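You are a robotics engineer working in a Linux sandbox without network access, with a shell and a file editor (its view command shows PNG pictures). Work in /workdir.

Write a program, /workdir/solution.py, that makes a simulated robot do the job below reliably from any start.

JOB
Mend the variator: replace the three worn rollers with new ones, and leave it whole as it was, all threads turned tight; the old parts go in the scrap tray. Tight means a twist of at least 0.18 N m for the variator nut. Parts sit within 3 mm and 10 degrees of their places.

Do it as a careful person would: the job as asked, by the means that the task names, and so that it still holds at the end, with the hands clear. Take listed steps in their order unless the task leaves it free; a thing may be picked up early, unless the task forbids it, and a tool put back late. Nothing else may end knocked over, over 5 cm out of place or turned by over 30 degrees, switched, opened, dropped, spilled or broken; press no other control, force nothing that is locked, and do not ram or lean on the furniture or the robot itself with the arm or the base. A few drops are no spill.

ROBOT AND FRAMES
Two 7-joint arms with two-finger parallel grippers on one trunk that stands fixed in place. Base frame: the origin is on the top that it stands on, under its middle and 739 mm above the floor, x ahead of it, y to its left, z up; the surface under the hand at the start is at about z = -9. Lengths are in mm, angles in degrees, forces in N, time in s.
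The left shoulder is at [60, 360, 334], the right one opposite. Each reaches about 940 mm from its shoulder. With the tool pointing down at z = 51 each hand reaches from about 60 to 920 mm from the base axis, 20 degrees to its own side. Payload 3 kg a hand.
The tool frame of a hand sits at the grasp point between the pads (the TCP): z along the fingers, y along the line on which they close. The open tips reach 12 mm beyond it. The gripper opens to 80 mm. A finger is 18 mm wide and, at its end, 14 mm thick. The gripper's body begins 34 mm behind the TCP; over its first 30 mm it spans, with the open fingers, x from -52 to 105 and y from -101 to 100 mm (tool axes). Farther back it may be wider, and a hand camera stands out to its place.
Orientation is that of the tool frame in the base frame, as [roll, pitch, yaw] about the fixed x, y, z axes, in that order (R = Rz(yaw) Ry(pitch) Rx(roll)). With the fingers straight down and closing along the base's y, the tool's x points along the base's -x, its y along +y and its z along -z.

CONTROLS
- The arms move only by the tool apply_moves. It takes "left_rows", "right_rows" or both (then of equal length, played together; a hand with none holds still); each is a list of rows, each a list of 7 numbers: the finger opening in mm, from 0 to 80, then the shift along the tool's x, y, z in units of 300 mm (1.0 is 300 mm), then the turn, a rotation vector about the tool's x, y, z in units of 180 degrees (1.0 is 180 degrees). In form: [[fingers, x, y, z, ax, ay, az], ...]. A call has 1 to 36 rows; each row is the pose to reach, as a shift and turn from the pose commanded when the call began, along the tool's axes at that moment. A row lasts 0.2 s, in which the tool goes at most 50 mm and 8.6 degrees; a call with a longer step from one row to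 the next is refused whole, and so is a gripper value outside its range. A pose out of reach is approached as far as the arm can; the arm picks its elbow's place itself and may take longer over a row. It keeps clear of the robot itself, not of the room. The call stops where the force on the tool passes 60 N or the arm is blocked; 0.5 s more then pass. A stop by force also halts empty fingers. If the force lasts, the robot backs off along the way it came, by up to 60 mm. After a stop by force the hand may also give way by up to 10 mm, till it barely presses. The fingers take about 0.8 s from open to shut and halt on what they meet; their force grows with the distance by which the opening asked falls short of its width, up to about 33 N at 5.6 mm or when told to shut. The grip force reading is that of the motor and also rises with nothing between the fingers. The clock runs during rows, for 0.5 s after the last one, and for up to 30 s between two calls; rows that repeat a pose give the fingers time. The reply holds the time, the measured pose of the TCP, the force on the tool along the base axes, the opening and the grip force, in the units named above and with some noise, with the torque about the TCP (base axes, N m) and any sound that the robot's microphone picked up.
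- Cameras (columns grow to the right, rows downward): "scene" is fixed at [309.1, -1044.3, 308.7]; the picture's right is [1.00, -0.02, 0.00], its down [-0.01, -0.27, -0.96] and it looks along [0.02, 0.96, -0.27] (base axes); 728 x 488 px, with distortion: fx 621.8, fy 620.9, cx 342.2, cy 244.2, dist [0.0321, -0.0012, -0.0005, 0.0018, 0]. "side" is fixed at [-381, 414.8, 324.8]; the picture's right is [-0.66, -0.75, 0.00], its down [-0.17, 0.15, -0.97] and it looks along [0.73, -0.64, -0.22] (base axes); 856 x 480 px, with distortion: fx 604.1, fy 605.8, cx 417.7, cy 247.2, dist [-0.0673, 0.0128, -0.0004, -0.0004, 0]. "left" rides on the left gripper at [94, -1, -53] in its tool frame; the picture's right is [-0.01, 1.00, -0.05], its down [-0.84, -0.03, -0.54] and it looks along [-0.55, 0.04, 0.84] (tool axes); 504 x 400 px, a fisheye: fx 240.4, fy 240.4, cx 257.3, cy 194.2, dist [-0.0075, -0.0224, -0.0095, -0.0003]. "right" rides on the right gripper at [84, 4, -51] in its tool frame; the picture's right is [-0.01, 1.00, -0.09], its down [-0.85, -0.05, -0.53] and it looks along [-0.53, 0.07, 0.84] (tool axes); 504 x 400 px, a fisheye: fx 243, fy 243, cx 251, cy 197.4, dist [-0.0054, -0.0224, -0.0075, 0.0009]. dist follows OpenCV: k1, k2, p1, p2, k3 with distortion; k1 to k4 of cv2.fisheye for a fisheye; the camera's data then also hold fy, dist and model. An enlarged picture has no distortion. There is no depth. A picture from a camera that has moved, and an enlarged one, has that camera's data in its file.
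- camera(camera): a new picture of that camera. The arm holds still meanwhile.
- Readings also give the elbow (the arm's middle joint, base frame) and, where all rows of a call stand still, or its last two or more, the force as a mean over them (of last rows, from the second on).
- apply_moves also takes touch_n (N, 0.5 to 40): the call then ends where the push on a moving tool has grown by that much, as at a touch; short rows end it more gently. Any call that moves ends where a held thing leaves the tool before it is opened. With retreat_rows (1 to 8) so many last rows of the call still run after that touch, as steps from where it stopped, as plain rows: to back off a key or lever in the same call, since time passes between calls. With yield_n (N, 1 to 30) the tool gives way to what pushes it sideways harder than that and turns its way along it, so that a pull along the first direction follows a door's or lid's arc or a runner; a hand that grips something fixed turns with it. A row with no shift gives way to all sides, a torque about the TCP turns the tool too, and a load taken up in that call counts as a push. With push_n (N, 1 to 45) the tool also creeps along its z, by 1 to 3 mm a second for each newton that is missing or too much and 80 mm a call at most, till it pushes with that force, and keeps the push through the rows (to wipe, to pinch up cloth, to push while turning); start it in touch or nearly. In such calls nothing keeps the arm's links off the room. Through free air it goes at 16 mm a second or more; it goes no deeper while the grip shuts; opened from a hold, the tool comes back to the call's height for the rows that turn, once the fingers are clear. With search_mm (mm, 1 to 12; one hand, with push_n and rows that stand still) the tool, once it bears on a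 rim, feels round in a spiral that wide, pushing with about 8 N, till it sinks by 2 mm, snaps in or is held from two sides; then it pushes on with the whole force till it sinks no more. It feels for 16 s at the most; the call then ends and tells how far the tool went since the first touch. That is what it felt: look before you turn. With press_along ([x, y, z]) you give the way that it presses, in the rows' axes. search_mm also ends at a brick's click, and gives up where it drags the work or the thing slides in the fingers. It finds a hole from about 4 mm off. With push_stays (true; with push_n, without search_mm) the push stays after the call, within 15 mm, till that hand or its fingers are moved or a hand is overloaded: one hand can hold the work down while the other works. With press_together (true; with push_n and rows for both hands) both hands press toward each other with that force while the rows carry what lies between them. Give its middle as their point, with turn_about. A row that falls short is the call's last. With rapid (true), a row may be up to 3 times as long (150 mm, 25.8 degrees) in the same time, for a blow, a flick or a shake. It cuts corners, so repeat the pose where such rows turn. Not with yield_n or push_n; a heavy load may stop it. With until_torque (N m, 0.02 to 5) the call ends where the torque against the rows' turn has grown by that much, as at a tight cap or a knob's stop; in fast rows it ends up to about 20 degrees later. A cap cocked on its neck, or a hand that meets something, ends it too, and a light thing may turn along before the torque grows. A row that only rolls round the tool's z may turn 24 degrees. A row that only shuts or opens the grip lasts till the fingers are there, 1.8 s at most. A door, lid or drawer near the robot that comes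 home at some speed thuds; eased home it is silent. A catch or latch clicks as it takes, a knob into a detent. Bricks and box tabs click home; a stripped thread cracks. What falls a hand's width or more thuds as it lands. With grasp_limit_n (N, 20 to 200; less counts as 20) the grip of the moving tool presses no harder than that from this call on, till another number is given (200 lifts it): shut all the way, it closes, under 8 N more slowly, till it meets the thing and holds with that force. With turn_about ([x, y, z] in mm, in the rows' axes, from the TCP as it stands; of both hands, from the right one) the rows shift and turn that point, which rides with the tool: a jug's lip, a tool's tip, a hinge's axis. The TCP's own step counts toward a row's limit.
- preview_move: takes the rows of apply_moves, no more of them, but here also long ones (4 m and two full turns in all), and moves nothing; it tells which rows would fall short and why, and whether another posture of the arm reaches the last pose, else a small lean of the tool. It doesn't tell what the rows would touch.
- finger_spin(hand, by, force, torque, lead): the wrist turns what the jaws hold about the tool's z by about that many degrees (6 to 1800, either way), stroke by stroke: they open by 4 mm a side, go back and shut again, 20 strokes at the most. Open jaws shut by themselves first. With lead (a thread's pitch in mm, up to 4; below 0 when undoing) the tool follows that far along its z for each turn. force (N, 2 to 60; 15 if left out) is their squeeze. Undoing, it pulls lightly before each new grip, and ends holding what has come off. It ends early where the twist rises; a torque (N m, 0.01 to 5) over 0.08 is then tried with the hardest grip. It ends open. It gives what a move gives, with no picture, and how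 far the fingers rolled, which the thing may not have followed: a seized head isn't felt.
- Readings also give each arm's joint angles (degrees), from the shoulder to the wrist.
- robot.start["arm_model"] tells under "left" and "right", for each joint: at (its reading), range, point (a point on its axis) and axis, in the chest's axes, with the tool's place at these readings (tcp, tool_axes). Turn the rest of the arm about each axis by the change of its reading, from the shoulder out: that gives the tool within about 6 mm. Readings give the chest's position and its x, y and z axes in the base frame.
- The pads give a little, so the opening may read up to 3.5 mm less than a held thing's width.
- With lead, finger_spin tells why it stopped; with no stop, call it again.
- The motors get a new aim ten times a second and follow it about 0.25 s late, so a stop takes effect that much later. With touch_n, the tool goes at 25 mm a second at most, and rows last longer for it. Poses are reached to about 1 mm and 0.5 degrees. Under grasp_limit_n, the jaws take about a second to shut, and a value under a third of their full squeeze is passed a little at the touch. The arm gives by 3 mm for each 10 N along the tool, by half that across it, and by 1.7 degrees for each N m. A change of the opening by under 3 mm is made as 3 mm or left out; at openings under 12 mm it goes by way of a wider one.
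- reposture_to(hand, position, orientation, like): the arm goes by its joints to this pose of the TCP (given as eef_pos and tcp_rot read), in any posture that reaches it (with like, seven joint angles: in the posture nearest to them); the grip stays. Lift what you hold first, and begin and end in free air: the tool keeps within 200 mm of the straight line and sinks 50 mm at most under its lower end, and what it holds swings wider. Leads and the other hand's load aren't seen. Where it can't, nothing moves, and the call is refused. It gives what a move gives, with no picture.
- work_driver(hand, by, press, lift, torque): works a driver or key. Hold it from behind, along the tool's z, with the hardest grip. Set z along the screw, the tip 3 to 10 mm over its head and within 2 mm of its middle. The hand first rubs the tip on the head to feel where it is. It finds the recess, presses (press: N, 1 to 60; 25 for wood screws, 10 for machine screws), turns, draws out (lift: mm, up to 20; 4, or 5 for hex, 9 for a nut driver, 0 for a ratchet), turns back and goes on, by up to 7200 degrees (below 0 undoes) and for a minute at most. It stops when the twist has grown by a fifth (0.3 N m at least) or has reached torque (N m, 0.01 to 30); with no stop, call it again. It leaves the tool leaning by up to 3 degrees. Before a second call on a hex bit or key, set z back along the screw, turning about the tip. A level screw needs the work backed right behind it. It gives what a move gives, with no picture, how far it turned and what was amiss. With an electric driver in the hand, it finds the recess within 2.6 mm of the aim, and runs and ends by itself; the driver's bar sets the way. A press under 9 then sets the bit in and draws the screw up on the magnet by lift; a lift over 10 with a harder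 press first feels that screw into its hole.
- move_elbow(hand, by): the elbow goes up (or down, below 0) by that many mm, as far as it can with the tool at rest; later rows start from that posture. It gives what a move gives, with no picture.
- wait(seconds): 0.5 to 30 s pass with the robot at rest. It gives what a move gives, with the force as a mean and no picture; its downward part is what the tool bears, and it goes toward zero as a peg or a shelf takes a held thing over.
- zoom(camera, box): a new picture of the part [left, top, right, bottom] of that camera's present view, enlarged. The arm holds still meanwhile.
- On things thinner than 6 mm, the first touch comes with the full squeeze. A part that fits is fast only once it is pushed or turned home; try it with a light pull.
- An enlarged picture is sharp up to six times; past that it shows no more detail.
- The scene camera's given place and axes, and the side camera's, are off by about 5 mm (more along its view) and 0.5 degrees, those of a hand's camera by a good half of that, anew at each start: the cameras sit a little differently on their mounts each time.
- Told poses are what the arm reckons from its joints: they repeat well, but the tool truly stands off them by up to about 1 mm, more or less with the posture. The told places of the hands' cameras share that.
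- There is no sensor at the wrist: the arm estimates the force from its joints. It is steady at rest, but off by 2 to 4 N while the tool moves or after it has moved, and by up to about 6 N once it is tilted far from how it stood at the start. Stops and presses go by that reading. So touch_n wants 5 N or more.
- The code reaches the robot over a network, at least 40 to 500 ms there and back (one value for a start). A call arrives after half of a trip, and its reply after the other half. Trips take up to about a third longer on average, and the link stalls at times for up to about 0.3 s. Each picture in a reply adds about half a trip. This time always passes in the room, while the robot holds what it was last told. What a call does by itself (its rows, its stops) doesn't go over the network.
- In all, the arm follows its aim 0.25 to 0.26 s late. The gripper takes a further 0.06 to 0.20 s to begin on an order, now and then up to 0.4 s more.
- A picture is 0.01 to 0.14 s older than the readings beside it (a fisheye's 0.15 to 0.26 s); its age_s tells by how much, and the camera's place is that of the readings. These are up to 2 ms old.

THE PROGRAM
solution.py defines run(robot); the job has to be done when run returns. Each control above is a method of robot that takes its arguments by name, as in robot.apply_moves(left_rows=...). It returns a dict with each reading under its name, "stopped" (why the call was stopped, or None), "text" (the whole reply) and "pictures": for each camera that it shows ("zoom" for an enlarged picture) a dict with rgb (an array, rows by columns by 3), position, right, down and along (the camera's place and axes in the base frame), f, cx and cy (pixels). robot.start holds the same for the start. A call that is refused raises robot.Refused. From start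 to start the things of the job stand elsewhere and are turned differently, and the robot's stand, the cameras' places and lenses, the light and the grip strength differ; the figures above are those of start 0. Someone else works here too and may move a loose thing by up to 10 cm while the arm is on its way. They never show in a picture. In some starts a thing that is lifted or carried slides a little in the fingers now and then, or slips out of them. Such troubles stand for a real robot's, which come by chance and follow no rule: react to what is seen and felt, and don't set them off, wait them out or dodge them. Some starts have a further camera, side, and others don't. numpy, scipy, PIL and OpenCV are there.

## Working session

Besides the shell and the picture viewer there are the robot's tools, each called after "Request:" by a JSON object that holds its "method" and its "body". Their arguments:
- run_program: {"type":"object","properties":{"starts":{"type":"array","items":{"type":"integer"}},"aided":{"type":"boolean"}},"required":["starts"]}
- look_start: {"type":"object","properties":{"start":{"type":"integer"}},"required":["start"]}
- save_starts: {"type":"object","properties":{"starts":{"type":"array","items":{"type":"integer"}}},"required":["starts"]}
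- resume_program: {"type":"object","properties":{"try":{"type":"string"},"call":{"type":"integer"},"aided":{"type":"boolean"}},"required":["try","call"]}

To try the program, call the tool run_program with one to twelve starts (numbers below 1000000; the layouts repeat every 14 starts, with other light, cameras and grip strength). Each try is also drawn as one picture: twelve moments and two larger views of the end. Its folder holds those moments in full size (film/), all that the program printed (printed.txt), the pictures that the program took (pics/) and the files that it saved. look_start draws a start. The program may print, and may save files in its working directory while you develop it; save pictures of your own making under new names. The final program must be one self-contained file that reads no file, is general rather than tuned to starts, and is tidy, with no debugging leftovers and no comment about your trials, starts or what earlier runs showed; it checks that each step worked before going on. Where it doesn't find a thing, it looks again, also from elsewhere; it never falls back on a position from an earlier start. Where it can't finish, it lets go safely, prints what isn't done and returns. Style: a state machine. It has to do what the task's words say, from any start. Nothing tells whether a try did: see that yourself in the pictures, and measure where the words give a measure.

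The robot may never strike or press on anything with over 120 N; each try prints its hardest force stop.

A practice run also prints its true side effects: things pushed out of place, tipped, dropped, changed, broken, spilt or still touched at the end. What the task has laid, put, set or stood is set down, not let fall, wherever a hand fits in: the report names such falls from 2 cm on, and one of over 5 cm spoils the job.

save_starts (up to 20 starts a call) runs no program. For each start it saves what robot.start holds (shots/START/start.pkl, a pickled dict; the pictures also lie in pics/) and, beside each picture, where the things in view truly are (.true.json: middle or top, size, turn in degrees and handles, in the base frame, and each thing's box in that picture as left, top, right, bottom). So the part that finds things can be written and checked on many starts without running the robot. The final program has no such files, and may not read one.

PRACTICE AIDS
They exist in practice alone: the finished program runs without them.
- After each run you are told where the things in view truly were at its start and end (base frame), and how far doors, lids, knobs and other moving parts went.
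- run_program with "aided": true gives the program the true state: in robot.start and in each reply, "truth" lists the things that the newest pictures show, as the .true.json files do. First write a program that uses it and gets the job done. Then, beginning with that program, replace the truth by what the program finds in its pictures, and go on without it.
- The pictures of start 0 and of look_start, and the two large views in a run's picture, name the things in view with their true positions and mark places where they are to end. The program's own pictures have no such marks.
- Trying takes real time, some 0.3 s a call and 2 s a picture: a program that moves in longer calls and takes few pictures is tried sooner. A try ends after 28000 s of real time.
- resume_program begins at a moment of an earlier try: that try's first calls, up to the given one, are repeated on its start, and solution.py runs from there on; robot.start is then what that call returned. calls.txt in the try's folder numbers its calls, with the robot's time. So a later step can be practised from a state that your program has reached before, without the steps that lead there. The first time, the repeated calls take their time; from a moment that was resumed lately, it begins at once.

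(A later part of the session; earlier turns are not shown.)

```bash
cd /workdir && sed -n 328,765p dev/p3_job.py
```

```text
            self.variator, self.placed = None, False
            raise Setback("the variator is not where it was")
        self.variator = self.on_table(view, pose)
        return view

    def visit_shaft(self, yaw, back=0.0):
        """Hovers over the shaft, or some way back from it and up, and sights the variator."""
        hover = pointing(self.variator.p + UP * CLEAR, yaw, 0, (back, 0, back))
        self.arm.travel([[hover, pointing(self.variator.p + UP * 70, yaw)]], hover.p[2])
        return self.sight_variator()

    def visit_seat(self, angle):
        """Hovers over a seat, leaning outward, and sights the variator; gives the seat's pose."""
        seat = self.variator @ self.design.seat(angle)
        grip = pointing(seat.p + UP * 10, seat.yaw, LEAN, PAD_CORNER)
        self.arm.travel([[grip.at_height(self.table + CLEAR), grip]], self.table + CLEAR)
        self.sight_variator()
        return self.variator @ self.design.seat(angle)

    def sight_on_shaft(self, name):
        """The pose of a part that is the top one on the shaft, or None if it is not seen there."""
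        part, travel = self.design.parts[name], 6.0 if name == "nut" else 0.0
        guess = self.variator.raised(part.seat + travel)
        view = self.look(part.outline(guess, 12))
        score, pose = match(view, part.shape, [guess] if name == "plate" else part.turns(guess),
                            2 + 1.2 * travel, (3, 3, 0.1 + travel, 0.05, 0.05, 10), cell=0.3)
        pose = view.along_sight(part.shape, pose, guess, plumb=True)
        in_place = apart(pose.p, guess.p) < 2.5 and abs(pose.p[2] - guess.p[2]) < 2.5 + travel
        print("  on shaft", name, round(pose.p[2] - self.table - part.seat, 2))
        return (pose if travel else pose.at_height(guess.p[2])) if score > 0.3 and in_place else None

    def top_part(self, yaw):
        """Hovers over the shaft; gives the top part on it."""
        self.visit_shaft(yaw)
        name = STACK[self.level - 1]
        pose = self.sight_on_shaft(name)
        if not pose:
            raise Setback(f"the {name} is not seen on the shaft")
        return Item(name, self.design.parts[name], pose)

    def sight_lying(self, item, radius):
        """Brings a lying thing's pose up to date; tells whether it is seen within the radius."""
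        view, shape = self.look(item.outline(radius + 5)), item.part.shape
        slabs = (self.bench.board, self.design.board), (self.variator, self.design.foot)
        tops = [self.table] + [self.table + size[2] for pose, size in slabs
                               if within(item.middle, pose, size, 20)]
        places = [item.pose] + [view.along_sight(shape, item.pose, item.pose.at_height(top))
                                for top in tops if 3 < abs(top - item.pose.p[2]) < 15]
        guesses = [guess for place in places for guess in item.part.turns(place)]
        score, pose = match(view, shape, guesses, radius, LOOSE)
        if score < 0.42 or not self.has_colour(view, Item(item.kind, item.part, pose)):
            return False
        top = min(tops, key=lambda top: abs(top - pose.p[2]))
        if pose.tilt < 4 and abs(top - pose.p[2]) < 2.7:
            flat = view.along_sight(shape, pose, pose.at_height(top)).levelled()
            pose = refine([view], shape, flat, ON_GROUND)[1]
        item.pose = pose
        return True

    def sight_load(self):
        """Brings the held thing's pose in the hand up to date; it may have slid down."""
        item, tool = self.held, self.arm.pose
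        shape, guesses = item.part.shape, item.part.turns(tool @ item.pose)
        if item.kind == NEW:
            item.pose = item.part.around(item.middle * (1, 0, 1), pointing(UP, 0, LEAN).R.T)
            shape, guesses = self.design.pinched_roller, [tool @ item.pose]
        guess, view = tool @ item.pose, self.arm.look(tool.place(item.outline(9)))
        score, pose = match(view, shape, [g.raised(-slid) for slid in (0, 3, 6) for g in guesses],
                            6, (3, 0.5, 4, 0.5, 0.1 if item.kind == NEW else 3, 5), tool.R)
        if score < 0.35:
            item.misses += 2
            raise Setback(f"the {item.kind} has shifted in the fingers")
        if item.kind != "plate":
            slid = guess.p[2] - view.along_sight(shape, pose, guess, plumb=True).p[2]
            print("  slid", round(slid, 1))
            pose = view.along_sight(shape, pose, guess, plumb=slid > 1)
        item.pose = tool.inverse() @ pose

    def has_colour(self, view, item):
        return item.kind in STACK or item.kind == self.stuff(view, item.part, item.pose)

    def stuff(self, view, part, pose, pallor=0.25):
        """What the colour at a roller's place tells: a worn roller, a new one, or none."""
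        standing = part is self.design.standing_roller
        colour = view.colour(pose.place(self.design.roller_patches[standing]))
        if colour is None:
            return None
        red, yellow = (tint(colour, *pair) - tint(self.cream, *pair) for pair in (RED, YELLOW))
        if red > 0.12:
            return WORN if red > yellow else None
        if standing:
            bore = view.colour(pose.place(drum(2, part.height, part.height)))
            if bore is None or bore[1] > 0.7 * colour[1]:
                return None
        creamy = colour[1] > 0.5 * self.cream[1] and (yellow > -pallor or colour[1] > 240)
        return NEW if creamy else None

    # Handling

    def work_yaw(self):
        """An easy yaw at which the fingers fit between the plate's guides."""
        return nearest_turn(self.variator.yaw + 30, self.arm.easy_yaw(self.variator.p) + 30, 120)

    def lower(self, goal, last, stage=4.0):
        """Comes down on a pose and gives the height that is left over it.

        The last part of the way goes by feel, in stages that take out the arm's drift.
        """
        self.arm.move(goal.raised(last))
        for height in np.linspace(last, 0, math.ceil(last / stage) + 1)[1:]:
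            if not self.arm.creep(goal.raised(height)):
                break
        return self.arm.pose.p[2] - goal.p[2]

    def insert(self, goal, last, slack, nudges):
        """Lowers the load to within some slack of a pose; where it sticks, tries a little aside."""
        for x, y, turn in ((0, 0, 0), *nudges):
            left = self.lower(goal @ Pose((x, y, 0), about("z", turn)), last)
            self.check_load()
            if left <= slack:
                return
            last = left + 5
        self.held.misses += 1
        raise Setback(f"the {self.held.kind} does not go into its place")

    def line_up(self):
        """Sights the load; gives the tool's pose that has it on the variator's axis, at its foot."""
        self.sight_load()
        hand = self.held.pose.inverse()
        yaw = nearest_turn(self.variator.yaw, facing(self.arm.pose) - facing(hand),
                           self.held.part.period)
        return Pose(self.variator.p, about("z", yaw)) @ hand

    def close_on(self, width, what):
        self.arm.jaws(0)
        if abs(self.arm.width + 1 - width) > (1.6 if self.measured else 4):
            raise Setback(f"the fingers missed the {what}")

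    def grasp(self, item, tool, width, play, last=12.0):
        """Comes down round a thing with some play, and shuts the fingers on it."""
        self.arm.jaws(width + play)
        left = self.lower(tool, last, last / 3)
        if left > 2.5:
            raise Setback(f"the fingers met something beside the {item.kind}")
        self.close_on(width, item.kind)

    def lift(self, item, height, shift=(0, 0, 0)):
        """Takes a gripped thing for the hand's load, shifts it and lifts it."""
        item.pose, item.misses = self.arm.pose.inverse() @ item.pose, 0
        self.held = item
        self.arm.follow([self.arm.pose.shifted(shift).raised(z) for z in (0, height)], step=6)
        self.check_load()

    def check_load(self):
        if self.arm.width < 5:
            raise Setback(f"the {self.held.kind} has slipped out of the fingers")

    def let_go(self, play, height):
        """Opens the fingers a little and draws them up; gives what they held."""
        self.check_load()
        item, self.held = self.held, None
        item.pose, item.misses = self.arm.pose @ item.pose, 0
        self.last_seen = item.pose.p
        self.arm.jaws(self.arm.width + 1 + play)
        self.arm.move(self.arm.pose.raised(height))
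        return item

    def slide_to(self, goal):
        """Takes the variator by its middle and slides it over the table to a pose."""
        arm, scale, start = self.arm, self.design.scale, self.variator
        grips = [pointing(start.p + UP * 63.3 * scale, arm.easy_yaw(start.p) + turn, 0, UP * FINGER_TIP)
                 for turn in (0, -35, 35, 70, 105)]
        ways = [[grip.at_height(self.table + CLEAR), grip, goal @ start.inverse() @ grip] for grip in grips]
        grip = grips[arm.travel(ways, self.table + CLEAR)]
        self.sight_variator()
        grip = grip.shifted(self.variator.p - start.p)
        width = self.design.parts[STACK[self.level > 1]].width if self.level else 12 * scale
        arm.jaws(width + 22)
        arm.move(grip.raised(48))
        if not arm.creep(grip if self.measured else grip.raised(-14)):
            arm.move(arm.pose.raised(3))
        self.close_on(width, "variator")
        end = goal @ self.variator.inverse() @ arm.pose
        self.variator = None
        arm.drag(end)
        arm.jaws(width + 12)
        arm.move(arm.pose.at_height(self.table + CLEAR))
        self.variator = goal
        self.sight_variator()

    def grip_nut(self, turn):
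        """Grips the nut by its flats, with the wrist about this far from its middle."""
        yaw = self.arm.easy_yaw(self.variator.p) + turn
        nut = self.top_part(yaw)
        nut.pose.p[:2] = self.variator.p[:2]
        self.grasp(nut, nut.part.grasp(nut.pose, yaw), nut.part.width, 8.5)
        return nut

    def regrip_nut(self, nut, turn):
        """After a stroke by this turn, goes back by as much for a new grip."""
        nut.pose = nut.pose.raised(-turn / 360 * self.design.pitch)
        self.arm.jaws(nut.part.width + 8.5)
        self.arm.roll(-turn)
        self.arm.move(pointing(nut.part.grasp(nut.pose, 0).p, facing(self.arm.pose)))
        self.close_on(nut.part.width, "nut")

    def ways_to_take(self, item):
        """Grips on a lying thing that have room, best first: (tool pose, width, play)."""
        design, part, outward = self.design, item.part, heading(item.pose.p - self.arm.shoulder)
        usual = outward - 30 if item.yaw is None else item.yaw
        leans = (-TIP_BACK,) if item.kind == NEW and part is design.standing_roller else ()
        rated = [(100 + abs(turn) + 200 * rank, part.grasp(item.pose, usual + turn, lean), part.width, 8)
                 for rank, lean in enumerate((*leans, 0, 25, 38)) for turn in range(-180, 180, 15)]
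        if part is design.roller:
            yaw = nearest_turn(item.pose.yaw, outward, 180)
            rated += [(turn / 2 + abs(lean - LEAN), pointing(item.middle + UP * 1.3, yaw + turn, lean, PAD_CORNER),
                       design.roller_length, 5) for turn in (0, 180) for lean in (LEAN, 38, 10)]
        around = np.vstack([self.variator.place(design.relief(self.level)),
                            self.bench.board.place(design.board_edges.points),
                            *([self.tray.place(TRAY_RIM.points)] if self.tray else []),
                            *((self.variator @ design.seat(angle) @ design.roller.shape.lie)
                              .place(design.roller.shape.points) for angle in self.seats_with(WORN, NEW)),
                            *(other.outline() for other in self.lying if other is not item)])
        tall = self.bench.points[::4, ::4][self.bench.tall[::4, ::4]] + UP * 80

        def cost(way):
            wrist = way[1].place(-200 * UP)
            cramped = 500 * (not in_zone(wrist, PARK_ZONE, -10)) + 10 * in_way(way[1], 0, 0, tall)
            skew = abs(way[1].R[:, 1] @ item.pose.R[:, 2])
            return skew > 0.3, way[2] == part.width, way[0] + cramped + 1500 * skew

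        ways = []
        for _, tool, width, play in sorted(rated, key=cost):
            if len(ways) == 5 or any(gap(tool, way[0])[1] < (40 if width == part.width else 5) for way in ways):
                continue
            asides = (0,) if abs(leaning(tool)) > 5 else (0, 5, -5)
            for rise, aside in itertools.product((0, part.spare / 2, part.spare), asides):
                grip = tool.raised(rise) @ Pose((aside, 0, 0))
                if not any(in_way(grip.raised(z), width, play, around) for z in (0, 12, 24)):
                    ways.append((grip, width, play))
                    break
        first = item.misses % max(len(ways), 1)
        return ways[first:] + ways[:first]

    # States

    def make_room(self):
        """Takes the right arm out of the left one's way."""
        self.idle_arm.travel([[RIGHT_REST]], 0)

    def survey(self):
        """Finds the variator and the board, and maps the bench."""
        design, overview = self.design, None
        for wide in self.lookouts():
            overview = overview or wide
            if not self.variator:
                self.variator, _ = self.find_blue(wide, design.variator[self.level], design.foot, 62)
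                self.home = self.home or self.variator
            if self.variator and not self.bench:
                board, close = self.find_blue(wide, design.board_edges, design.board)
                tray = self.sight_tray(wide)
                self.bench = board and Bench(overview, close, board, self.variator, tray, design)
            if self.variator and self.bench:
                return
        raise Setback("the variator or the roller board is not in sight")

    def slide_near(self):
        """Slides the variator to where the hand can lean over each of its seats."""
        place = self.bench.work_place(self.variator, self.lying, self.margin)
        if place:
            self.slide_to(place)
        self.placed = True

    def measure(self):
        """Learns the camera's mount and the variator's size by sight, and its height by touch."""
        arm, rough, sightings = self.arm, self.variator, []
        for turn, height in ((110, 225), (110, 135), (0, 135), (0, 225), (-110, 225), (-110, 135)):
            hover = pointing(rough.p + UP * height, arm.easy_yaw(rough.p) + turn)
            arm.travel([[hover]], self.table + CLEAR)
            view = self.look(rough.place(drum(80, 10, 60)))
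            score, pose = match(view, self.design.variator[self.level], view.at_any_size(rough),
                                16, (3, 3, 5, 1, 1, 2), cell=0.6)
            if score < 0.55:
                self.variator, self.placed = None, False
                raise Setback("the variator is not where it was")
            sightings.append((view, pose))
        mount, scale, variator = calibrate(arm.mount, sightings)
        gear = Design(scale).parts["gear"]
        on_gear = pointing(variator.p + UP * (gear.seat + gear.height + FINGER_TIP), facing(arm.pose))
        arm.jaws(32 * scale)
        arm.move(on_gear.raised(28))
        if arm.creep(on_gear.raised(10), step=3) and not arm.creep(on_gear.raised(-10), step=0.6):
            error = arm.pose.p[2] - on_gear.p[2]
        else:
            raise Setback("the gear is not felt where it is seen")
        print("  CAL", mount.p - arm.mount.p, round(scale, 4), variator.p, round(error, 2))
        arm.mount, self.design = mount.raised(-error), Design(scale)
        self.variator = variator.raised(error)
        self.table, self.measured, self.bench = self.variator.p[2], True, None
        arm.move(hover)
        arm.jaws(80)

    def undo_nut(self):
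        """Unscrews the nut stroke by stroke, till a light pull lifts it."""
        arm, lead = self.arm, self.design.pitch * STROKE / 360
        nut = self.grip_nut(-STROKE / 2)
        arm.roll(-1, PRESS, step=0.25)
        arm.roll(-39, step=5)
        arm.roll(40 - STROKE, -lead - PRESS)
        for _ in range(11):
            self.regrip_nut(nut, -STROKE)
            hold = arm.pose.inverse() @ Pose(nut.pose.p, about("z", facing(arm.pose) - nut.part.grip))
            arm.roll(-STROKE, -lead)
            near_the_end = nut.pose.p[2] > self.table + self.design.shaft_top - 6
            if near_the_end and arm.creep(arm.pose.raised(7), step=1):
                self.level, self.jammed = self.level - 1, False
                self.lift(Item(nut.kind, nut.part, arm.pose @ hold), 20)
                return
        raise Setback("the nut does not come off")

    def take_off(self):
        """Lifts the top part off the shaft."""
        item = self.top_part(self.work_yaw())
        rise = self.design.shaft_top - item.part.seat
        self.grasp(item, item.part.grasp(item.pose, self.work_yaw()), item.part.width, 8)
        self.level -= 1
        self.lift(item, rise + 10)

    def lay_down(self):
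        """Lays the held part on a free place of the board or the table."""
        item, others, plate = self.held, list(self.lying), self.design.parts["plate"]
        if self.level:
            spots = self.bench.spots(plate, self.variator, others)
            others += [Item("plate", plate, spot, yaw=spot.yaw) for spot in spots[:1]]
        if item.part is self.design.standing_roller and leaning(item.pose.inverse()) < -5:
            tipped = pointing(UP * self.design.roller.radius, 90, TIP_OVER, item.middle)
            item.part, item.pose = self.design.roller, tipped.inverse()
        lean = np.clip(leaning(item.pose.inverse()), -TIP_BACK, TIP_OVER)
        hand = pointing(np.zeros(3), 0, lean, item.middle)
        hand = hand.raised(-hand.place(item.outline())[:, 2].min())
        goals = [spot @ hand for spot in self.bench.spots(item.part, self.variator, others)]
        if not goals:
            raise Setback(f"there is no free place for the {item.kind}")
        goal = goals[0]
        try:
            options = [[goal.raised(40), goal] for goal in goals]
            goal = goals[self.arm.travel(options, self.table + CLEAR)]
            if self.lower(goal.raised(-4), 28, 28) > 13:
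                raise Setback(f"the place for the {item.kind} is not flat")
        except Setback:
            self.bench.shun(goal.p)
            raise
        self.let_go(8, 55)
        item.pose, item.yaw = Pose(self.bench.ground(item.pose.p), item.pose.R).levelled(), facing(goal)
        if not self.sight_lying(item, 8):
            raise Setback(f"the {item.kind} is not seen where it was laid")
        self.lying.append(item)

    def inspect(self):
        """Sees what lies in each seat of the open variator."""
        yaw, roller = nearest_turn(self.work_yaw(), facing(self.arm.pose), 60), self.design.roller
        doubted = set(self.seats_with(NEW))
        for turn in (0, 60, -60):
            view = self.visit_shaft(yaw + turn)
            view.hide(self.variator.place(drum(7, 50, self.design.shaft_top)))
            places = {angle: self.variator @ self.design.seat(angle) for angle in SEATS}
            if not any(self.seats.values()):
                colours = [view.colour(seat.place(self.design.roller_patches[0])) for seat in places.values()]
                self.cream = np.median(sorted(colours, key=sum)[WORN_COUNT:], axis=0)
                kinds = {angle: self.stuff(view, roller, places[angle]) for angle in SEATS}
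                if Counter(kinds.values()) != {WORN: WORN_COUNT, NEW: len(SEATS) - WORN_COUNT}:
                    continue
                self.seats = kinds
            for angle in list(doubted):
                score, pose = match(view, roller.shape, [places[angle]], 3, ON_GROUND)
                if (score > 0.42 and self.seat_of(Item(NEW, roller, pose)) == angle
                        and self.stuff(view, roller, pose, 0.08) == NEW):
                    doubted.remove(angle)
            if not doubted:
                break
        if not any(self.seats.values()):
            raise Setback("the worn rollers cannot be told from the good ones")
        self.seats.update(dict.fromkeys(doubted))
        self.inspected, self.astray = True, NEW if doubted else None

    def seat_of(self, item):
        """The seat in which a thing lies squarely, if any."""
        for angle in SEATS * (item.part is self.design.roller):
            seat = self.variator @ self.design.seat(angle)
            if (gap(item.pose, seat)[0] < (2.5 if item.kind == NEW else 4.5)
                    and abs(item.pose.R[:, 1] @ seat.R[:, 1]) > 0.988):
                return angle
        return None

    def extract(self):
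        """Pinches a worn roller by its ends and lifts it out of its seat."""
        angle = self.seats_with(WORN)[0]
        try:
            item = Item(WORN, self.design.roller, self.visit_seat(angle))
        except OutOfReach:
            self.placed, self.margin = False, self.margin + 20
            raise
        grip = pointing(item.middle + UP * 3.2, item.pose.yaw, LEAN, PAD_CORNER)
        self.grasp(item, grip, self.design.roller_length, 3.6, 16)
        self.seats[angle] = None
        self.lift(item, 30)

    def sight_tray(self, wide):
        """Brings the tray's pose up to date, by its colour and its rim."""
        slabs = find_slabs(wide, (*BENCH_MIDDLE, self.table), BENCH_HALF, RED, TRAY_SIZE, count=2)
        self.tray = next((pose for score, pose in slabs if score + tray_score(wide, pose) > 1.28), None)
        return self.tray

    def find_tray(self):
        if not any(self.sight_tray(wide) for wide in self.lookouts()):
            raise Setback("the scrap tray is not in sight")

    def scrap(self):
        """Sets the held roller down in the scrap tray."""
        tray, yaw = self.tray, heading(self.arm.shoulder - self.tray.p)
        spots = tray.place([(x, y, TRAY_FLOOR + self.held.part.height / 2)
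                            for y in (0, -22, 22) for x in (0, -40, 40, -20, 20)])
        spots = sorted(spots, key=lambda spot: max(apart(spot, LEFT_BASE), 845))
        free = next(spot for spot in spots
                    if all(apart(spot - tray.p, used) > 30 for used in self.scrapped[-2:]))
        goals = [pointing(spot, yaw, lean, self.held.middle)
                 for spot, lean in ((free, 25), (free, 36), (spots[0], 36), (spots[0], 46))
                 if apart(spot, LEFT_BASE) < 770 + 3.3 * lean or lean > 40]
        goal = goals[self.arm.travel([[goal.at_height(self.table + CLEAR), goal] for goal in goals],
                                     self.table + CLEAR)]
        if tray_score(self.look(), tray) < 0.8 or self.lower(goal.raised(-3), 45, 45) > 26:
            self.tray = None
            raise Setback("the scrap tray is not where it was")
        self.check_load()
        self.scrapped.append(self.arm.pose.place(self.held.middle) - self.tray.p)
        self.let_go(6, 50)

    def rummage(self):
```

```bash
cd /workdir && cat dev/p1_vision.py
```

```text
"""Mends a variator.

The left hand takes off the nut, washer, gear and ramp plate and lays them on the roller
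board, swaps the worn rollers for new ones, stacks the parts again and tightens the nut.
Things are found with the hand cameras: roughly by colour, then by fitting their edges.
Lengths are in mm and angles in degrees.
"""
import itertools
import math
from collections import Counter
from contextlib import suppress
from dataclasses import dataclass, replace
from enum import Enum, auto

import cv2
import numpy as np
from scipy.optimize import least_squares
from scipy.spatial.transform import Rotation


# ------------------------------------------------------------------------------ geometry

UP = np.array([0.0, 0.0, 1.0])


def about(axis, angle):
    return Rotation.from_euler(axis, angle, degrees=True).as_matrix()


def from_vector(vector):
    return Rotation.from_rotvec(vector, degrees=True).as_matrix()


def to_vector(matrix):
    return Rotation.from_matrix(matrix).as_rotvec(degrees=True)


def heading(vector):
    return math.degrees(math.atan2(vector[1], vector[0]))


def nearest_turn(angle, wanted, period=360.0):
    """The angle plus as many periods as bring it nearest to the wanted one."""
    return angle + period * round((wanted - angle) / period)


def apart(a, b):
    """Level distance between two points."""
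    return math.hypot(a[0] - b[0], a[1] - b[1])


class Pose:
    """A frame: its origin p, and its axes as the columns of R."""

    def __init__(self, p=(0, 0, 0), R=None):
        self.p = np.array(p, float)
        self.R = np.eye(3) if R is None else R

    def __matmul__(self, other):
        return Pose(self.p + self.R @ other.p, self.R @ other.R)

    def inverse(self):
        return Pose(-self.R.T @ self.p, self.R.T)

    def place(self, points):
        return np.asarray(points, float) @ self.R.T + self.p

    def shifted(self, shift):
        return Pose(self.p + shift, self.R)

    def raised(self, height):
        return self.shifted(UP * height)

    def at_height(self, z):
        return self.raised(z - self.p[2])

    def turned(self, axis, angle):
        return Pose(self.p, self.R @ about(axis, angle))

    def levelled(self):
        return Pose(self.p, about("z", self.yaw))

    @property
    def yaw(self):
        return heading((self.R[0, 0] + self.R[1, 1], self.R[1, 0] - self.R[0, 1]))

    @property
    def tilt(self):
        return math.degrees(math.acos(np.clip(self.R[2, 2], -1, 1)))


# ------------------------------------------------------------------ the variator's design

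def circle(radius, z, count):
    """Points on a level circle, and the tangents there."""
    a = np.arange(count) * 2 * math.pi / count
    return (np.c_[radius * np.cos(a), radius * np.sin(a), np.full(count, z)],
            np.c_[-np.sin(a), np.cos(a), np.zeros(count)])


def lines(start, end, count, angles, mirrored=False):
    """Points and tangents of a line that repeats at these angles about z."""
    start, span = np.array(start, float), np.subtract(end, start)
    points = start + span * ((np.arange(count)[:, None] + 0.5) / count)
    tangents = np.tile(span / np.linalg.norm(span), (count, 1))
    copies = [about("z", angle) @ np.diag([1, side, 1])
              for angle in angles for side in ((1, -1) if mirrored else (1,))]
    return np.vstack([points @ c.T for c in copies]), np.vstack([tangents @ c.T for c in copies])


def drum(radius, bottom, top):
    """Points that outline a cylinder on the z axis."""
    return np.vstack([circle(radius, bottom, 16)[0], circle(radius, top, 16)[0]])


class Shape:
    """A thing's edges, and the cylinders (radius, bottom, top) on its axis that hide them.

    A tube is a cylinder whose outline counts as an edge too. All of them are given in the
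    frame lie, if there is one.
    """

    def __init__(self, scale, curves, solids=(), tube=None, lie=None):
        self.points = scale * np.vstack([curve[0] for curve in curves])
        self.tangents = np.vstack([curve[1] for curve in curves])
        self.solids = scale * np.array(solids, float).reshape(-1, 3)
        self.tube = None if tube is None else scale * np.array(tube)
        self.lie = lie or Pose()
        self.middle = self.lie.place(self.points.mean(0))
        self.extent = np.linalg.norm(self.points - self.points.mean(0), axis=1).max()

    def seen_from(self, eye):
        """The edge points, and their tangents, that an eye at this place can see."""
        eye = self.lie.inverse().place(eye)
        rays = eye - self.points
        rise = np.where(np.abs(rays[:, 2]) < 1e-6, 1e-6, rays[:, 2])
        closest = -(self.points * rays)[:, :2].sum(1) / ((rays[:, :2] ** 2).sum(1) + 1e-9)
        seen = (rays[:, 2] > 0.3 * np.linalg.norm(rays, axis=1)) | (self.tube is not None)
        for radius, bottom, top in self.solids:
            ends = (np.array([[bottom], [top]]) - self.points[:, 2]) / rise
            enter, leave = np.maximum(ends.min(0), 0), ends.max(0)
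            inner = self.points + np.minimum(np.maximum(closest, enter), leave)[:, None] * rays
            seen &= (leave <= enter) | (np.hypot(inner[:, 0], inner[:, 1]) > radius)
        curves = [(self.points[seen], self.tangents[seen])]
        if self.tube is not None and apart(eye, (0, 0)) > 3 * self.tube[0]:
            radius, bottom, top = self.tube
            side = math.degrees(math.acos(radius / apart(eye, (0, 0))))
            curves.append(lines((radius, 0, bottom), (radius, 0, top), 12,
                                (heading(eye) - side, heading(eye) + side)))
        points, tangents = map(np.vstack, zip(*curves))
        return self.lie.place(points), tangents @ self.lie.R.T


@dataclass(eq=False)
class Part:
    """A loose part. Its frame sits in the middle of its underside."""
    name: str
    shape: Shape
    period: float   # the turn after which it looks the same
    grip: float     # the hand's yaw against the part's, in a grip on two flats
    facet: float    # the turn from one flat to the next
    seat: float     # height of its underside over the variator's foot
    height: float
    radius: float
    width: float    # across the faces that are gripped
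    tips: float     # height of the finger tips over its underside in that grip
    spare: float    # by how much they may be higher

    def turns(self, pose, most=100):
        """The pose, turned in small steps to all the ways that the part can look."""
        count = min(math.ceil(self.period * self.radius / 70), most)
        return [pose.turned("z", self.period * (k - count // 2) / count) for k in range(count)]

    def around(self, middle, axes):
        """The pose that has these axes and the part's middle at a place."""
        return Pose(middle - axes[:, 2] * self.height / 2, axes)

    def tumbled(self, middle, most):
        """The poses about a middle that are tilted by up to some angle, to any side."""
        tilts = [np.zeros(3)] + [tilt for angle in range(15, most + 1, 15)
                                 for tilt in circle(angle, 0, min(angle // 3 + 1, 20))[0]]
        return [pose for tilt in tilts for pose in self.turns(self.around(middle, from_vector(tilt)), 4)]

    def outline(self, pose, margin=0.0):
        return pose.place(drum(self.radius + margin, 0, self.height))

    def grasp(self, pose, yaw, lean=0.0):
        """The tool's pose in a grip from above, at about this yaw."""
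        heel = -np.clip(0.26 * lean, 0, 8)
        height = self.tips + (heel - PAD_CORNER[0]) * abs(math.sin(math.radians(lean)))
        tips = pose.place(UP * self.height / 2) + UP * (height - self.height / 2)
        yaw = nearest_turn(pose.yaw + self.grip, yaw, self.facet)
        return pointing(tips, yaw, lean, (heel, 0, FINGER_TIP))


FINGER_TIP = 12.2
PAD_CORNER = (-9.0, 0.0, FINGER_TIP)
STACK = ("plate", "gear", "washer", "nut")
SEATS = (0, 60, 120, 180, 240, 300)
POSTS = (30, 150, 270)
TRAY_SIZE, TRAY_FLOOR = (152, 120, 33), 3.0
TRAY_RIM = Shape(1.0, [lines((76, -48, 33), (76, 48, 33), 20, (0, 180)),
                       lines((60, -64, 33), (60, 64, 33), 26, (90, 270))])


class Design:
    """The variator's dimensions at a given scale. Its frame sits on the table, under the shaft."""

    def __init__(self, scale):
        self.scale = scale
        self.shaft_top, self.pitch, self.roller_length = 93.6 * scale, 1.75 * scale, 14.6 * scale
        self.foot = scale * np.array([145, 145, 12.3])
        self.board = scale * np.array([213, 222, 8.9])
        self.board_edges = Shape(scale, [lines((106.5, -105, 8.9), (106.5, 105, 8.9), 32, (0, 180)),
                                         lines((111, -100, 8.9), (111, 100, 8.9), 32, (90, 270))])
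        self.bulk = scale * np.vstack([drum(59, 35, 49), drum(52, 51, 61), drum(6, 71, 94)])

        def plate(z):
            top = z + 7.45
            return [circle(51.15, z + 2.45, 72), circle(42.1, z + 5.75, 60),
                    lines((41, 6.85, top), (51.3, 6.85, top), 6, POSTS, True),
                    lines((41, 2.5, top), (51.3, 2.5, top), 4, POSTS, True),
                    lines((41, 2.5, top), (41, 6.85, top), 3, POSTS, True)]

        def part(name, shape, angles, *sizes):
            return Part(name, shape, *angles, *(scale * size for size in sizes))

        teeth = range(5, 365, 15)
        hub = [circle(13.6, 16.0, 30), circle(6.9, 16.1, 20)]
        gear = [lines((19.75, 0.75, 8.6), (16.8, 1.65, 8.6), 2, teeth, True),
                lines((19.75, -0.5, 8.6), (19.75, 0.5, 8.6), 1, teeth), circle(7.05, 8.5, 36)]
        washer = [circle(13.6, 4.8, 56), circle(6.9, 4.8, 32)]
        nut = [lines((9.34, -5, 9.65), (9.34, 5, 9.65), 9, SEATS), circle(6.2, 9.65, 32)]
        self.parts = {p.name: p for p in (
            part("plate", Shape(scale, plate(0) + hub, [(13.1, 6, 15.7)]),
                 (120, 0, 18), 52.2, 16.2, 51.5, 27.3, 6.7, 5),
            part("gear", Shape(scale, gear), (15, 12.5, 15), 68.5, 8.6, 19.3, 38.6, 0.9, 4.5),
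            part("washer", Shape(scale, washer), (1, 0, 1), 77.1, 4.9, 13.7, 27.2, 0.7, 1.4),
            part("nut", Shape(scale, nut), (60, 30, 60), 82.0, 9.65, 10.8, 18.7, 1.5, 5))}

        ends = [circle(radius, side * z, count) for side in (-1, 1)
                for radius, z, count in ((9.2, 7.4, 40), (6.2, 7.4, 16))]
        core, tube = [(9.15, -7.35, 7.35)], (9.8, -5.8, 5.8)
        lying, standing = (Shape(scale, ends, core, tube, lie) for lie in
                           (Pose(UP * 9.8 * scale, about("x", -90)), Pose(UP * 7.4 * scale)))
        self.roller_patches = scale * drum(4, 11.7, 15.6), scale * drum(8, 12.5, 14.5)
        self.pinched_roller = Shape(scale, [circle(9, 0, 4)], core, tube, lying.lie)
        self.roller = part("roller", lying, (180, 90, 180), 35.6, 19.6, 12.2, 19.4, 4.5, 3.7)
        self.standing_roller = part("roller", standing, (1, 0, 1), 35.6, 14.8, 9.8, 19.4, 4.5, 7)

        body = [lines((72.4, -68, 11.8), (72.4, 68, 11.8), 32, (0, 90, 180, 270)),
                circle(58.8, 35.3, 72), circle(55.8, 49, 72), circle(53.05, 49, 72),
                circle(4.84, 93.6, 24)]
        solids = [(58, 32, 34.8), (5.8, 51, 91)]
        inside = [circle(9.37, 54.8, 20), lines((50, -7, 48.5), (50, 7, 48.5), 3, SEATS),
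                  lines((26, 8.65, 44.1), (48, 8.65, 44.1), 5, SEATS, True),
                  lines((26, 10.75, 44.1), (48, 10.75, 44.1), 5, SEATS, True),
                  lines((45, 2, 58.8), (52.15, 2, 58.8), 4, POSTS, True),
                  lines((45, 2, 50.3), (45, 2, 58.8), 3, POSTS, True),
                  lines((52.15, 2, 50.3), (52.15, 2, 58.8), 3, POSTS, True)]
        self.variator = [Shape(scale, body + inside, solids + [(55.3, 32, 42), (9.1, 41, 54.3)])]
        solids += [(55.3, 32, 48.5), (50.5, 52.3, 54.3), (41.5, 52.3, 57.6)]
        for name in STACK:
            p = self.parts[name]
            solids.append((p.width / 2 / scale, p.seat / scale, (p.seat + p.height) / scale))
            self.variator.append(Shape(scale, body + plate(52.3), solids))

    def seat(self, angle):
        """The pose of a roller in the seat at this angle. A lying roller's y is its axis."""
        return Pose(R=about("z", angle)) @ Pose((31.8 * self.scale, 0, self.roller.seat))

    def relief(self, level):
        """Points on what stands out of the variator, with so many parts on its shaft."""
        shape = self.variator[level]
        return np.vstack([shape.points, *(circle(r, top, 72)[0] for r, _, top in shape.solids)])


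# ------------------------------------------------------------------------------ pictures

def project(lens, points):
    """Pixels of points that are given in a camera's frame."""
    flat, depth = points[..., :2], points[..., 2:]
    if lens.get("model") == "fisheye":
        radius = np.linalg.norm(flat, axis=-1, keepdims=True) + 1e-9
        angle = np.minimum(np.arctan2(radius, depth), 1.3)
        bend = 1 + sum(k * angle ** (2 * i + 2) for i, k in enumerate(lens["dist"]))
        flat = flat / radius * angle * bend
    else:
        flat = flat / np.maximum(depth, 1.0)
    return flat * (lens["f"], lens.get("fy", lens["f"])) + (lens["cx"], lens["cy"])


def camera_pose(picture):
    axes = np.column_stack([picture["right"], picture["down"], picture["along"]])
    return Pose(picture["position"], Rotation.from_matrix(axes).as_matrix())


def sample(image, pixels, method=cv2.INTER_LINEAR, border=cv2.BORDER_REPLICATE):
    pixels = pixels.astype(np.float32)
    return cv2.remap(image, pixels[..., 0], pixels[..., 1], method, borderMode=border)


def edge_field(tone):
    """For each pixel the doubled direction across its edge, as a complex number up to 1 long."""
    slope = (cv2.Sobel(tone, -1, 1, 0) + 1j * cv2.Sobel(tone, -1, 0, 1)) / 8
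    doubled = (slope ** 2).sum(2)
    return doubled / (np.abs(doubled) + 0.009 ** 2)


class View:
    """A hand camera's picture, with the poses of camera and tool and the pixels that count."""

    def __init__(self, picture, camera, tool, opening):
        self.picture, self.camera, self.tool = picture, camera, tool
        self.rgb = np.asarray(picture["rgb"], np.float32)
        self.tone = cv2.GaussianBlur(np.sqrt(self.rgb / 255), (0, 0), 0.9)
        self.field = edge_field(self.tone)
        self.open = np.zeros(self.rgb.shape[:2], np.uint8)
        self.open[3:-3, 3:-3] = 1
        half = opening / 2
        for side in (1, -1):
            for outline in (((-0.5, -8), (15, -8), (-0.5, 12.5), (15, 12.5)),
                            ((4, -6), (17, -6), (10, -36), (29, -36))):
                self.hide(tool.place([(x, side * (half + y), z)
                                      for y, z in outline for x in (-10, 10)]))
        for y in range(-100, 100, 25):
            self.hide(tool.place(list(itertools.product((-25, 25), (y, y + 25), (-33, -60)))))

    def hide(self, points):
        hull = cv2.convexHull(np.clip(self.pixels(points), -9000, 9000).astype(np.int32))
        cv2.fillConvexPoly(self.open, hull, 0)

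    def discount(self, shape, pose):
        """Keeps a known thing's edges from counting for another thing."""
        for column, row in np.rint(self.edges(shape, pose)[2]).astype(int):
            self.field[row - 2:row + 3, column - 2:column + 3] = 0

    def pixels(self, points):
        return project(self.picture, self.camera.inverse().place(points))

    def shows(self, pixels):
        return sample(self.open, pixels, cv2.INTER_NEAREST, cv2.BORDER_CONSTANT) > 0

    def colour(self, points):
        """The median colour at these points, or None if they are hidden."""
        pixels = self.pixels(points)[None]
        colours = sample(self.rgb, pixels)[self.shows(pixels)]
        return np.median(colours, axis=0) if len(colours) else None

    def at_any_size(self, pose):
        """Poses along the line of sight, for a thing whose true size is not known yet."""
        return [pose.shifted((pose.p - self.camera.p) * percent / 100)
                for percent in (4, 2, 6, 0, 8, -2, 10, -4, 12)]

    def along_sight(self, shape, pose, guess, plumb=False):
        """The pose moved along the line of sight, till it is plumb or level with a guess."""
        sight = pose.place(shape.middle) - self.camera.p
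        normal = sight * (1, 1, 0) if plumb else UP
        miss = guess.place(shape.middle) - pose.place(shape.middle)
        return pose.shifted(sight * (miss @ normal) / (sight @ normal))

    def edges(self, shape, pose):
        """A shape's visible edge points, their tangents, their pixels and the normals there."""
        points, tangents = shape.seen_from(pose.inverse().place(self.camera.p))
        pixels = self.pixels(pose.place(points))
        along = self.pixels(pose.place(points + 0.1 * tangents)) - pixels
        normals = along[:, ::-1] * (-1, 1) / (np.linalg.norm(along, axis=1, keepdims=True) + 1e-9)
        shown = self.shows(pixels[None])[0] if len(points) else []
        return points[shown], tangents[shown], pixels[shown], normals[shown]


class Chart:
    """A square patch of a view, redrawn to scale on the x-y plane of a frame."""

    def __init__(self, view, frame, half, cell):
        self.frame, self.cell, self.middle = frame, cell, math.ceil(half / cell)
        self.points = self.point(*np.indices((2 * self.middle + 1,) * 2))
        pixels = view.pixels(self.points)
        self.rgb, self.open = sample(view.rgb, pixels), view.shows(pixels)
        self.tone = cv2.GaussianBlur(sample(view.tone, pixels), (0, 0), 0.6)

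    def point(self, row, column):
        cells = np.stack([column - self.middle, row - self.middle, 0 * row], -1)
        return self.frame.place(cells * self.cell)

    def contrast(self):
        """How much each cell differs from what is usual around it."""
        usual = cv2.medianBlur((255 * self.tone).astype(np.uint8), 31) / 255
        return np.linalg.norm(self.tone - usual, axis=2)


# ------------------------------------------------------------------------ finding things

BLUE, RED, YELLOW = (2, 0), (0, 1), (1, 2)      # the two channels whose ratio tells the colour
ON_GROUND, LOOSE = (2, 2, 0.05, 0.05, 0.05, 10), (6, 6, 8, 8, 8, 10)        # spreads of a pose


def ramp(values, low, high):
    return np.clip((values - low) / (high - low), 0, 1).astype(np.float32)


def tint(rgb, channel, other):
    return np.log((rgb[..., channel] + 4) / (rgb[..., other] + 4))


def peaks(scores, count, spacing):
    """The rows and columns of the highest scores that lie this many cells apart."""
    scores = scores.astype(np.float32)
    for _ in range(count):
        row, column = np.unravel_index(scores.argmax(), scores.shape)
        yield row, column
        cv2.circle(scores, (int(column), int(row)), int(spacing), -9, -1)


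def find_slabs(view, middle, half, colour, size, hole=0.0, count=1):
    """Boxes of a colour, with a round thing on them if a hole is given: (score, pose)."""
    chart, top = (Chart(view, Pose(middle).raised(z), half, 2.5) for z in (0, size[2]))
    shown = (chart.open & top.open).astype(np.float32)
    tints = [tint(layer.rgb, *colour) for layer in (chart, top)]
    coloured = ramp(np.minimum(*tints) - np.percentile(tints[0][chart.open], 40), 0.17, 0.4) * shown
    reach = int(math.hypot(*size[:2]) / 2 / chart.cell) + 10
    y, x = (np.indices((2 * reach + 1,) * 2) - reach) * chart.cell

    def share(region, least):
        kernel = region.astype(np.float32) / region.sum()
        sums = [cv2.filter2D(a, -1, kernel, borderType=cv2.BORDER_CONSTANT)
                for a in (coloured, shown)]
        return sums[0] / np.maximum(sums[1], least)

    core = share(np.hypot(x, y) < 0.7 * hole, 0.3) if hole else 0
    yaws = range(0, 90 if size[0] == size[1] else 180, 3)
    scores = []
    for yaw in yaws:
        c, s = math.cos(math.radians(yaw)), math.sin(math.radians(yaw))
        beyond = np.maximum(abs(c * x + s * y) - size[0] / 2, abs(c * y - s * x) - size[1] / 2)
        scores.append(share((abs(beyond + 10) < 10) & (np.hypot(x, y) >= hole), 0.7)
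                      - share(abs(beyond - 8) < 8, 0.3) - 0.35 * core)
    best, turn = np.max(scores, 0), np.argmax(scores, 0)
    return [(best[cell], Pose(chart.point(*cell), about("z", yaws[turn[cell]])))
            for cell in peaks(best, count, 30)]


def find_blobs(view, middle, half, radius, count):
    """The places where something of about this radius stands out from what is around it."""
    chart = Chart(view, Pose(middle), half, radius / 5)
    odd = ramp(chart.contrast(), 0.03, 0.25)
    distance = np.hypot(*(np.indices((21, 21)) - 10))
    core, ring = distance <= 4, abs(distance - 9) <= 1
    scores = cv2.filter2D(odd, -1, core / core.sum() - 1.5 * ring / ring.sum()) * chart.open
    return [chart.point(*cell) for cell in peaks(scores, count, 8) if scores[cell] > 0.12]


def search(view, shape, guesses, radius, cell, count=1, spacing=2.0):
    """Slides each guessed pose over the level within a radius; gives the best-matching poses."""
    middle = guesses[0].place(shape.middle)
    chart = Chart(view, Pose(middle), radius + 1.6 * shape.extent + 10, cell)
    field = (edge_field(chart.tone) * chart.open).astype(np.complex64)
    span = int(radius / cell)
    eye = view.camera.p

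    def on_chart(points):
        landed = eye + (points - eye) * ((middle[2] - eye[2]) / (points[:, 2:] - eye[2]))
        return (landed - middle)[:, :2] / cell + chart.middle

    scores = []
    for guess in guesses:
        points, tangents = shape.seen_from(guess.inverse().place(eye))
        spots = on_chart(guess.place(points))
        along = (on_chart(guess.place(points + 0.1 * tangents)) - spots) @ (1, 1j)
        wanted = (-np.exp(-2j * np.angle(along))).astype(np.complex64)
        total = np.zeros((2 * span + 1,) * 2, np.float32)
        for (x, y), direction in zip(np.rint(spots).astype(int), wanted):
            if span <= min(x, y) and max(x, y) < len(field) - span:
                total += (field[y - span:y + span + 1, x - span:x + span + 1] * direction).real
        scores.append(total / max(len(points), 20))
    best, which = np.max(scores, 0), np.argmax(scores, 0)
    return [guesses[which[row, column]].shifted(cell * np.array([column - span, row - span, 0]))
            for row, column in peaks(best, count, spacing / cell)]


def edge_offsets(view, pixels, normals, reach):
    """How far along each normal the nearest clear edge lies, in pixels, and how clear it is."""
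    steps = np.arange(-math.ceil(reach) - 1, math.ceil(reach) + 1.1, 0.5)
    line = pixels[:, None] + steps[:, None] * normals[:, None]
    sideways = (normals[:, ::-1] * (-1, 1))[:, None]
    profile = sum(sample(view.tone, line + k * sideways, cv2.INTER_CUBIC) for k in (-1.5, 0, 1.5))
    slope = np.linalg.norm(profile[:, 2:] - profile[:, :-2], axis=2) / 3
    before, here, after, steps = slope[:, :-2], slope[:, 1:-1], slope[:, 2:], steps[2:-2]
    merit = here * (here > before) * (here >= after) * np.exp(-(steps / reach) ** 2)
    best = np.arange(len(pixels)), merit.argmax(1)
    curve = np.minimum(before[best] - 2 * here[best] + after[best], -1e-9)
    offsets = steps[best[1]] + np.clip(0.25 * (before[best] - after[best]) / curve, -0.3, 0.3)
    return offsets, ramp(merit[best], 0.004, 0.02)


def agreement(view, shape, pose):
    """The share of a shape's visible edges that a view shows."""
    points, _, pixels, normals = view.edges(shape, pose)
    if len(points) < 20:
        return 0.0
    columns, rows = np.rint(pixels).astype(int).T
    return float((view.field[rows, columns] * np.conj(normals @ (1, 1j)) ** 2).real.mean())


def refine(views, shape, pose, spread, axes=None):
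    """Fits a shape's edges to some views: (their agreement with the two best ones, the pose).

    spread tells how far the pose may be off along and about each of the given axes.
    """
    axes = np.eye(3) if axes is None else axes
    pivot = pose.place(shape.middle)
    stiffness = np.diag(1 / np.array(spread, float) ** 2)

    def moved(change):
        turn = from_vector(axes @ change[3:])
        return Pose(pivot + axes @ change[:3] + turn @ (pose.p - pivot), turn @ pose.R)

    change = np.zeros(6)
    for reach in (2.0, 1.4, 1.0, 0.7, 0.5, 0.4):
        targets = []
        for view in views:
            points, _, pixels, normals = view.edges(shape, moved(change))
            per_mm = view.picture["f"] / max(view.camera.inverse().place(pivot)[2], 1.0)
            if len(points) >= 20:
                offsets, clear = edge_offsets(view, pixels, normals, max(reach * per_mm, 1.5))
                targets.append((view, points, pixels + offsets[:, None] * normals, normals / per_mm,
                                clear, np.full(len(points), max(reach, 1.5 / per_mm))))
        if not targets:
            return 0.0, pose
        clear, reaches = (np.concatenate([target[k] for target in targets]) for k in (4, 5))

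        def misses(trial):
            placed = moved(trial)
            return np.concatenate([((view.pixels(placed.place(points)) - found) * across).sum(1)
                                   for view, points, found, across, *_ in targets])

        for _ in range(3):
            miss = misses(change)
            slopes = np.column_stack([(misses(change + d) - miss) * 100 for d in np.eye(6) / 100])
            weighted = slopes.T * clear / (1 + (3 * miss / reaches) ** 2) / 0.3 ** 2
            change = change - np.linalg.solve(weighted @ slopes + stiffness,
                                              weighted @ miss + stiffness @ change)
    scores = sorted(agreement(view, shape, moved(change)) for view in views)
    return np.mean(scores[-2:]), moved(change)


def match(view, shape, guesses, radius, spread, axes=None, cell=0.4):
    """The best fit of a shape near any of the guessed poses: (score, pose)."""
    fits = [refine([view], shape, pose, spread, axes)
            for pose in search(view, shape, guesses, radius, cell, count=3)]
    return max(fits, key=lambda fit: fit[0])


def triangulate(view, views, shape, pose):
    """Fits a shape that was found in one view to all the views: (score, pose)."""
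    deeper = [view.along_sight(shape, pose, pose.raised(z)) for z in range(-12, 13)]
    pose = max(deeper, key=lambda trial: sum(max(agreement(other, shape, trial), 0) ** 2
                                             for other in views if other is not view))
    return refine(views, shape, pose, LOOSE)


def tray_score(view, pose):
    """How well a view shows the scrap tray's rim at a pose."""
    guesses = [guess.turned("z", turn) for guess in view.at_any_size(pose) for turn in (0, -2, 2)]
    return match(view, TRAY_RIM, guesses, 10, (3, 3, 10, 1, 1, 3), cell=0.8)[0]


def calibrate(mount, sightings):
    """The camera's true mount and the variator's scale and pose, from views all round it.

    Each sighting is a view, and the pose in it of the design at scale 1.
    """
    tip = Pose(UP * Design(1.0).shaft_top)
    first = sightings[0][1] @ tip

    def unpack(v):
        return (mount @ Pose(v[:3], from_vector(v[3:6])), 1 + v[6],
                Pose(first.p + v[7:10], from_vector(v[10:]) @ first.R))

    def misses(v):
        true_mount, scale, top = unpack(v)
        rows = [v[:3] / (1.5, 1.5, 8.0), v[3:6] / 0.3]
        for view, pose in sightings:
            seen = view.camera.inverse() @ pose @ tip
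            seen = view.tool @ true_mount @ Pose(scale * seen.p, seen.R)
            rows += [(seen.p - top.p) / 0.3, to_vector(seen.R @ top.R.T) / 0.15]
        return np.concatenate(rows)

    true_mount, scale, top = unpack(least_squares(misses, np.zeros(13), loss="soft_l1").x)
    return true_mount, scale, top.levelled().raised(-scale * tip.p[2])
```

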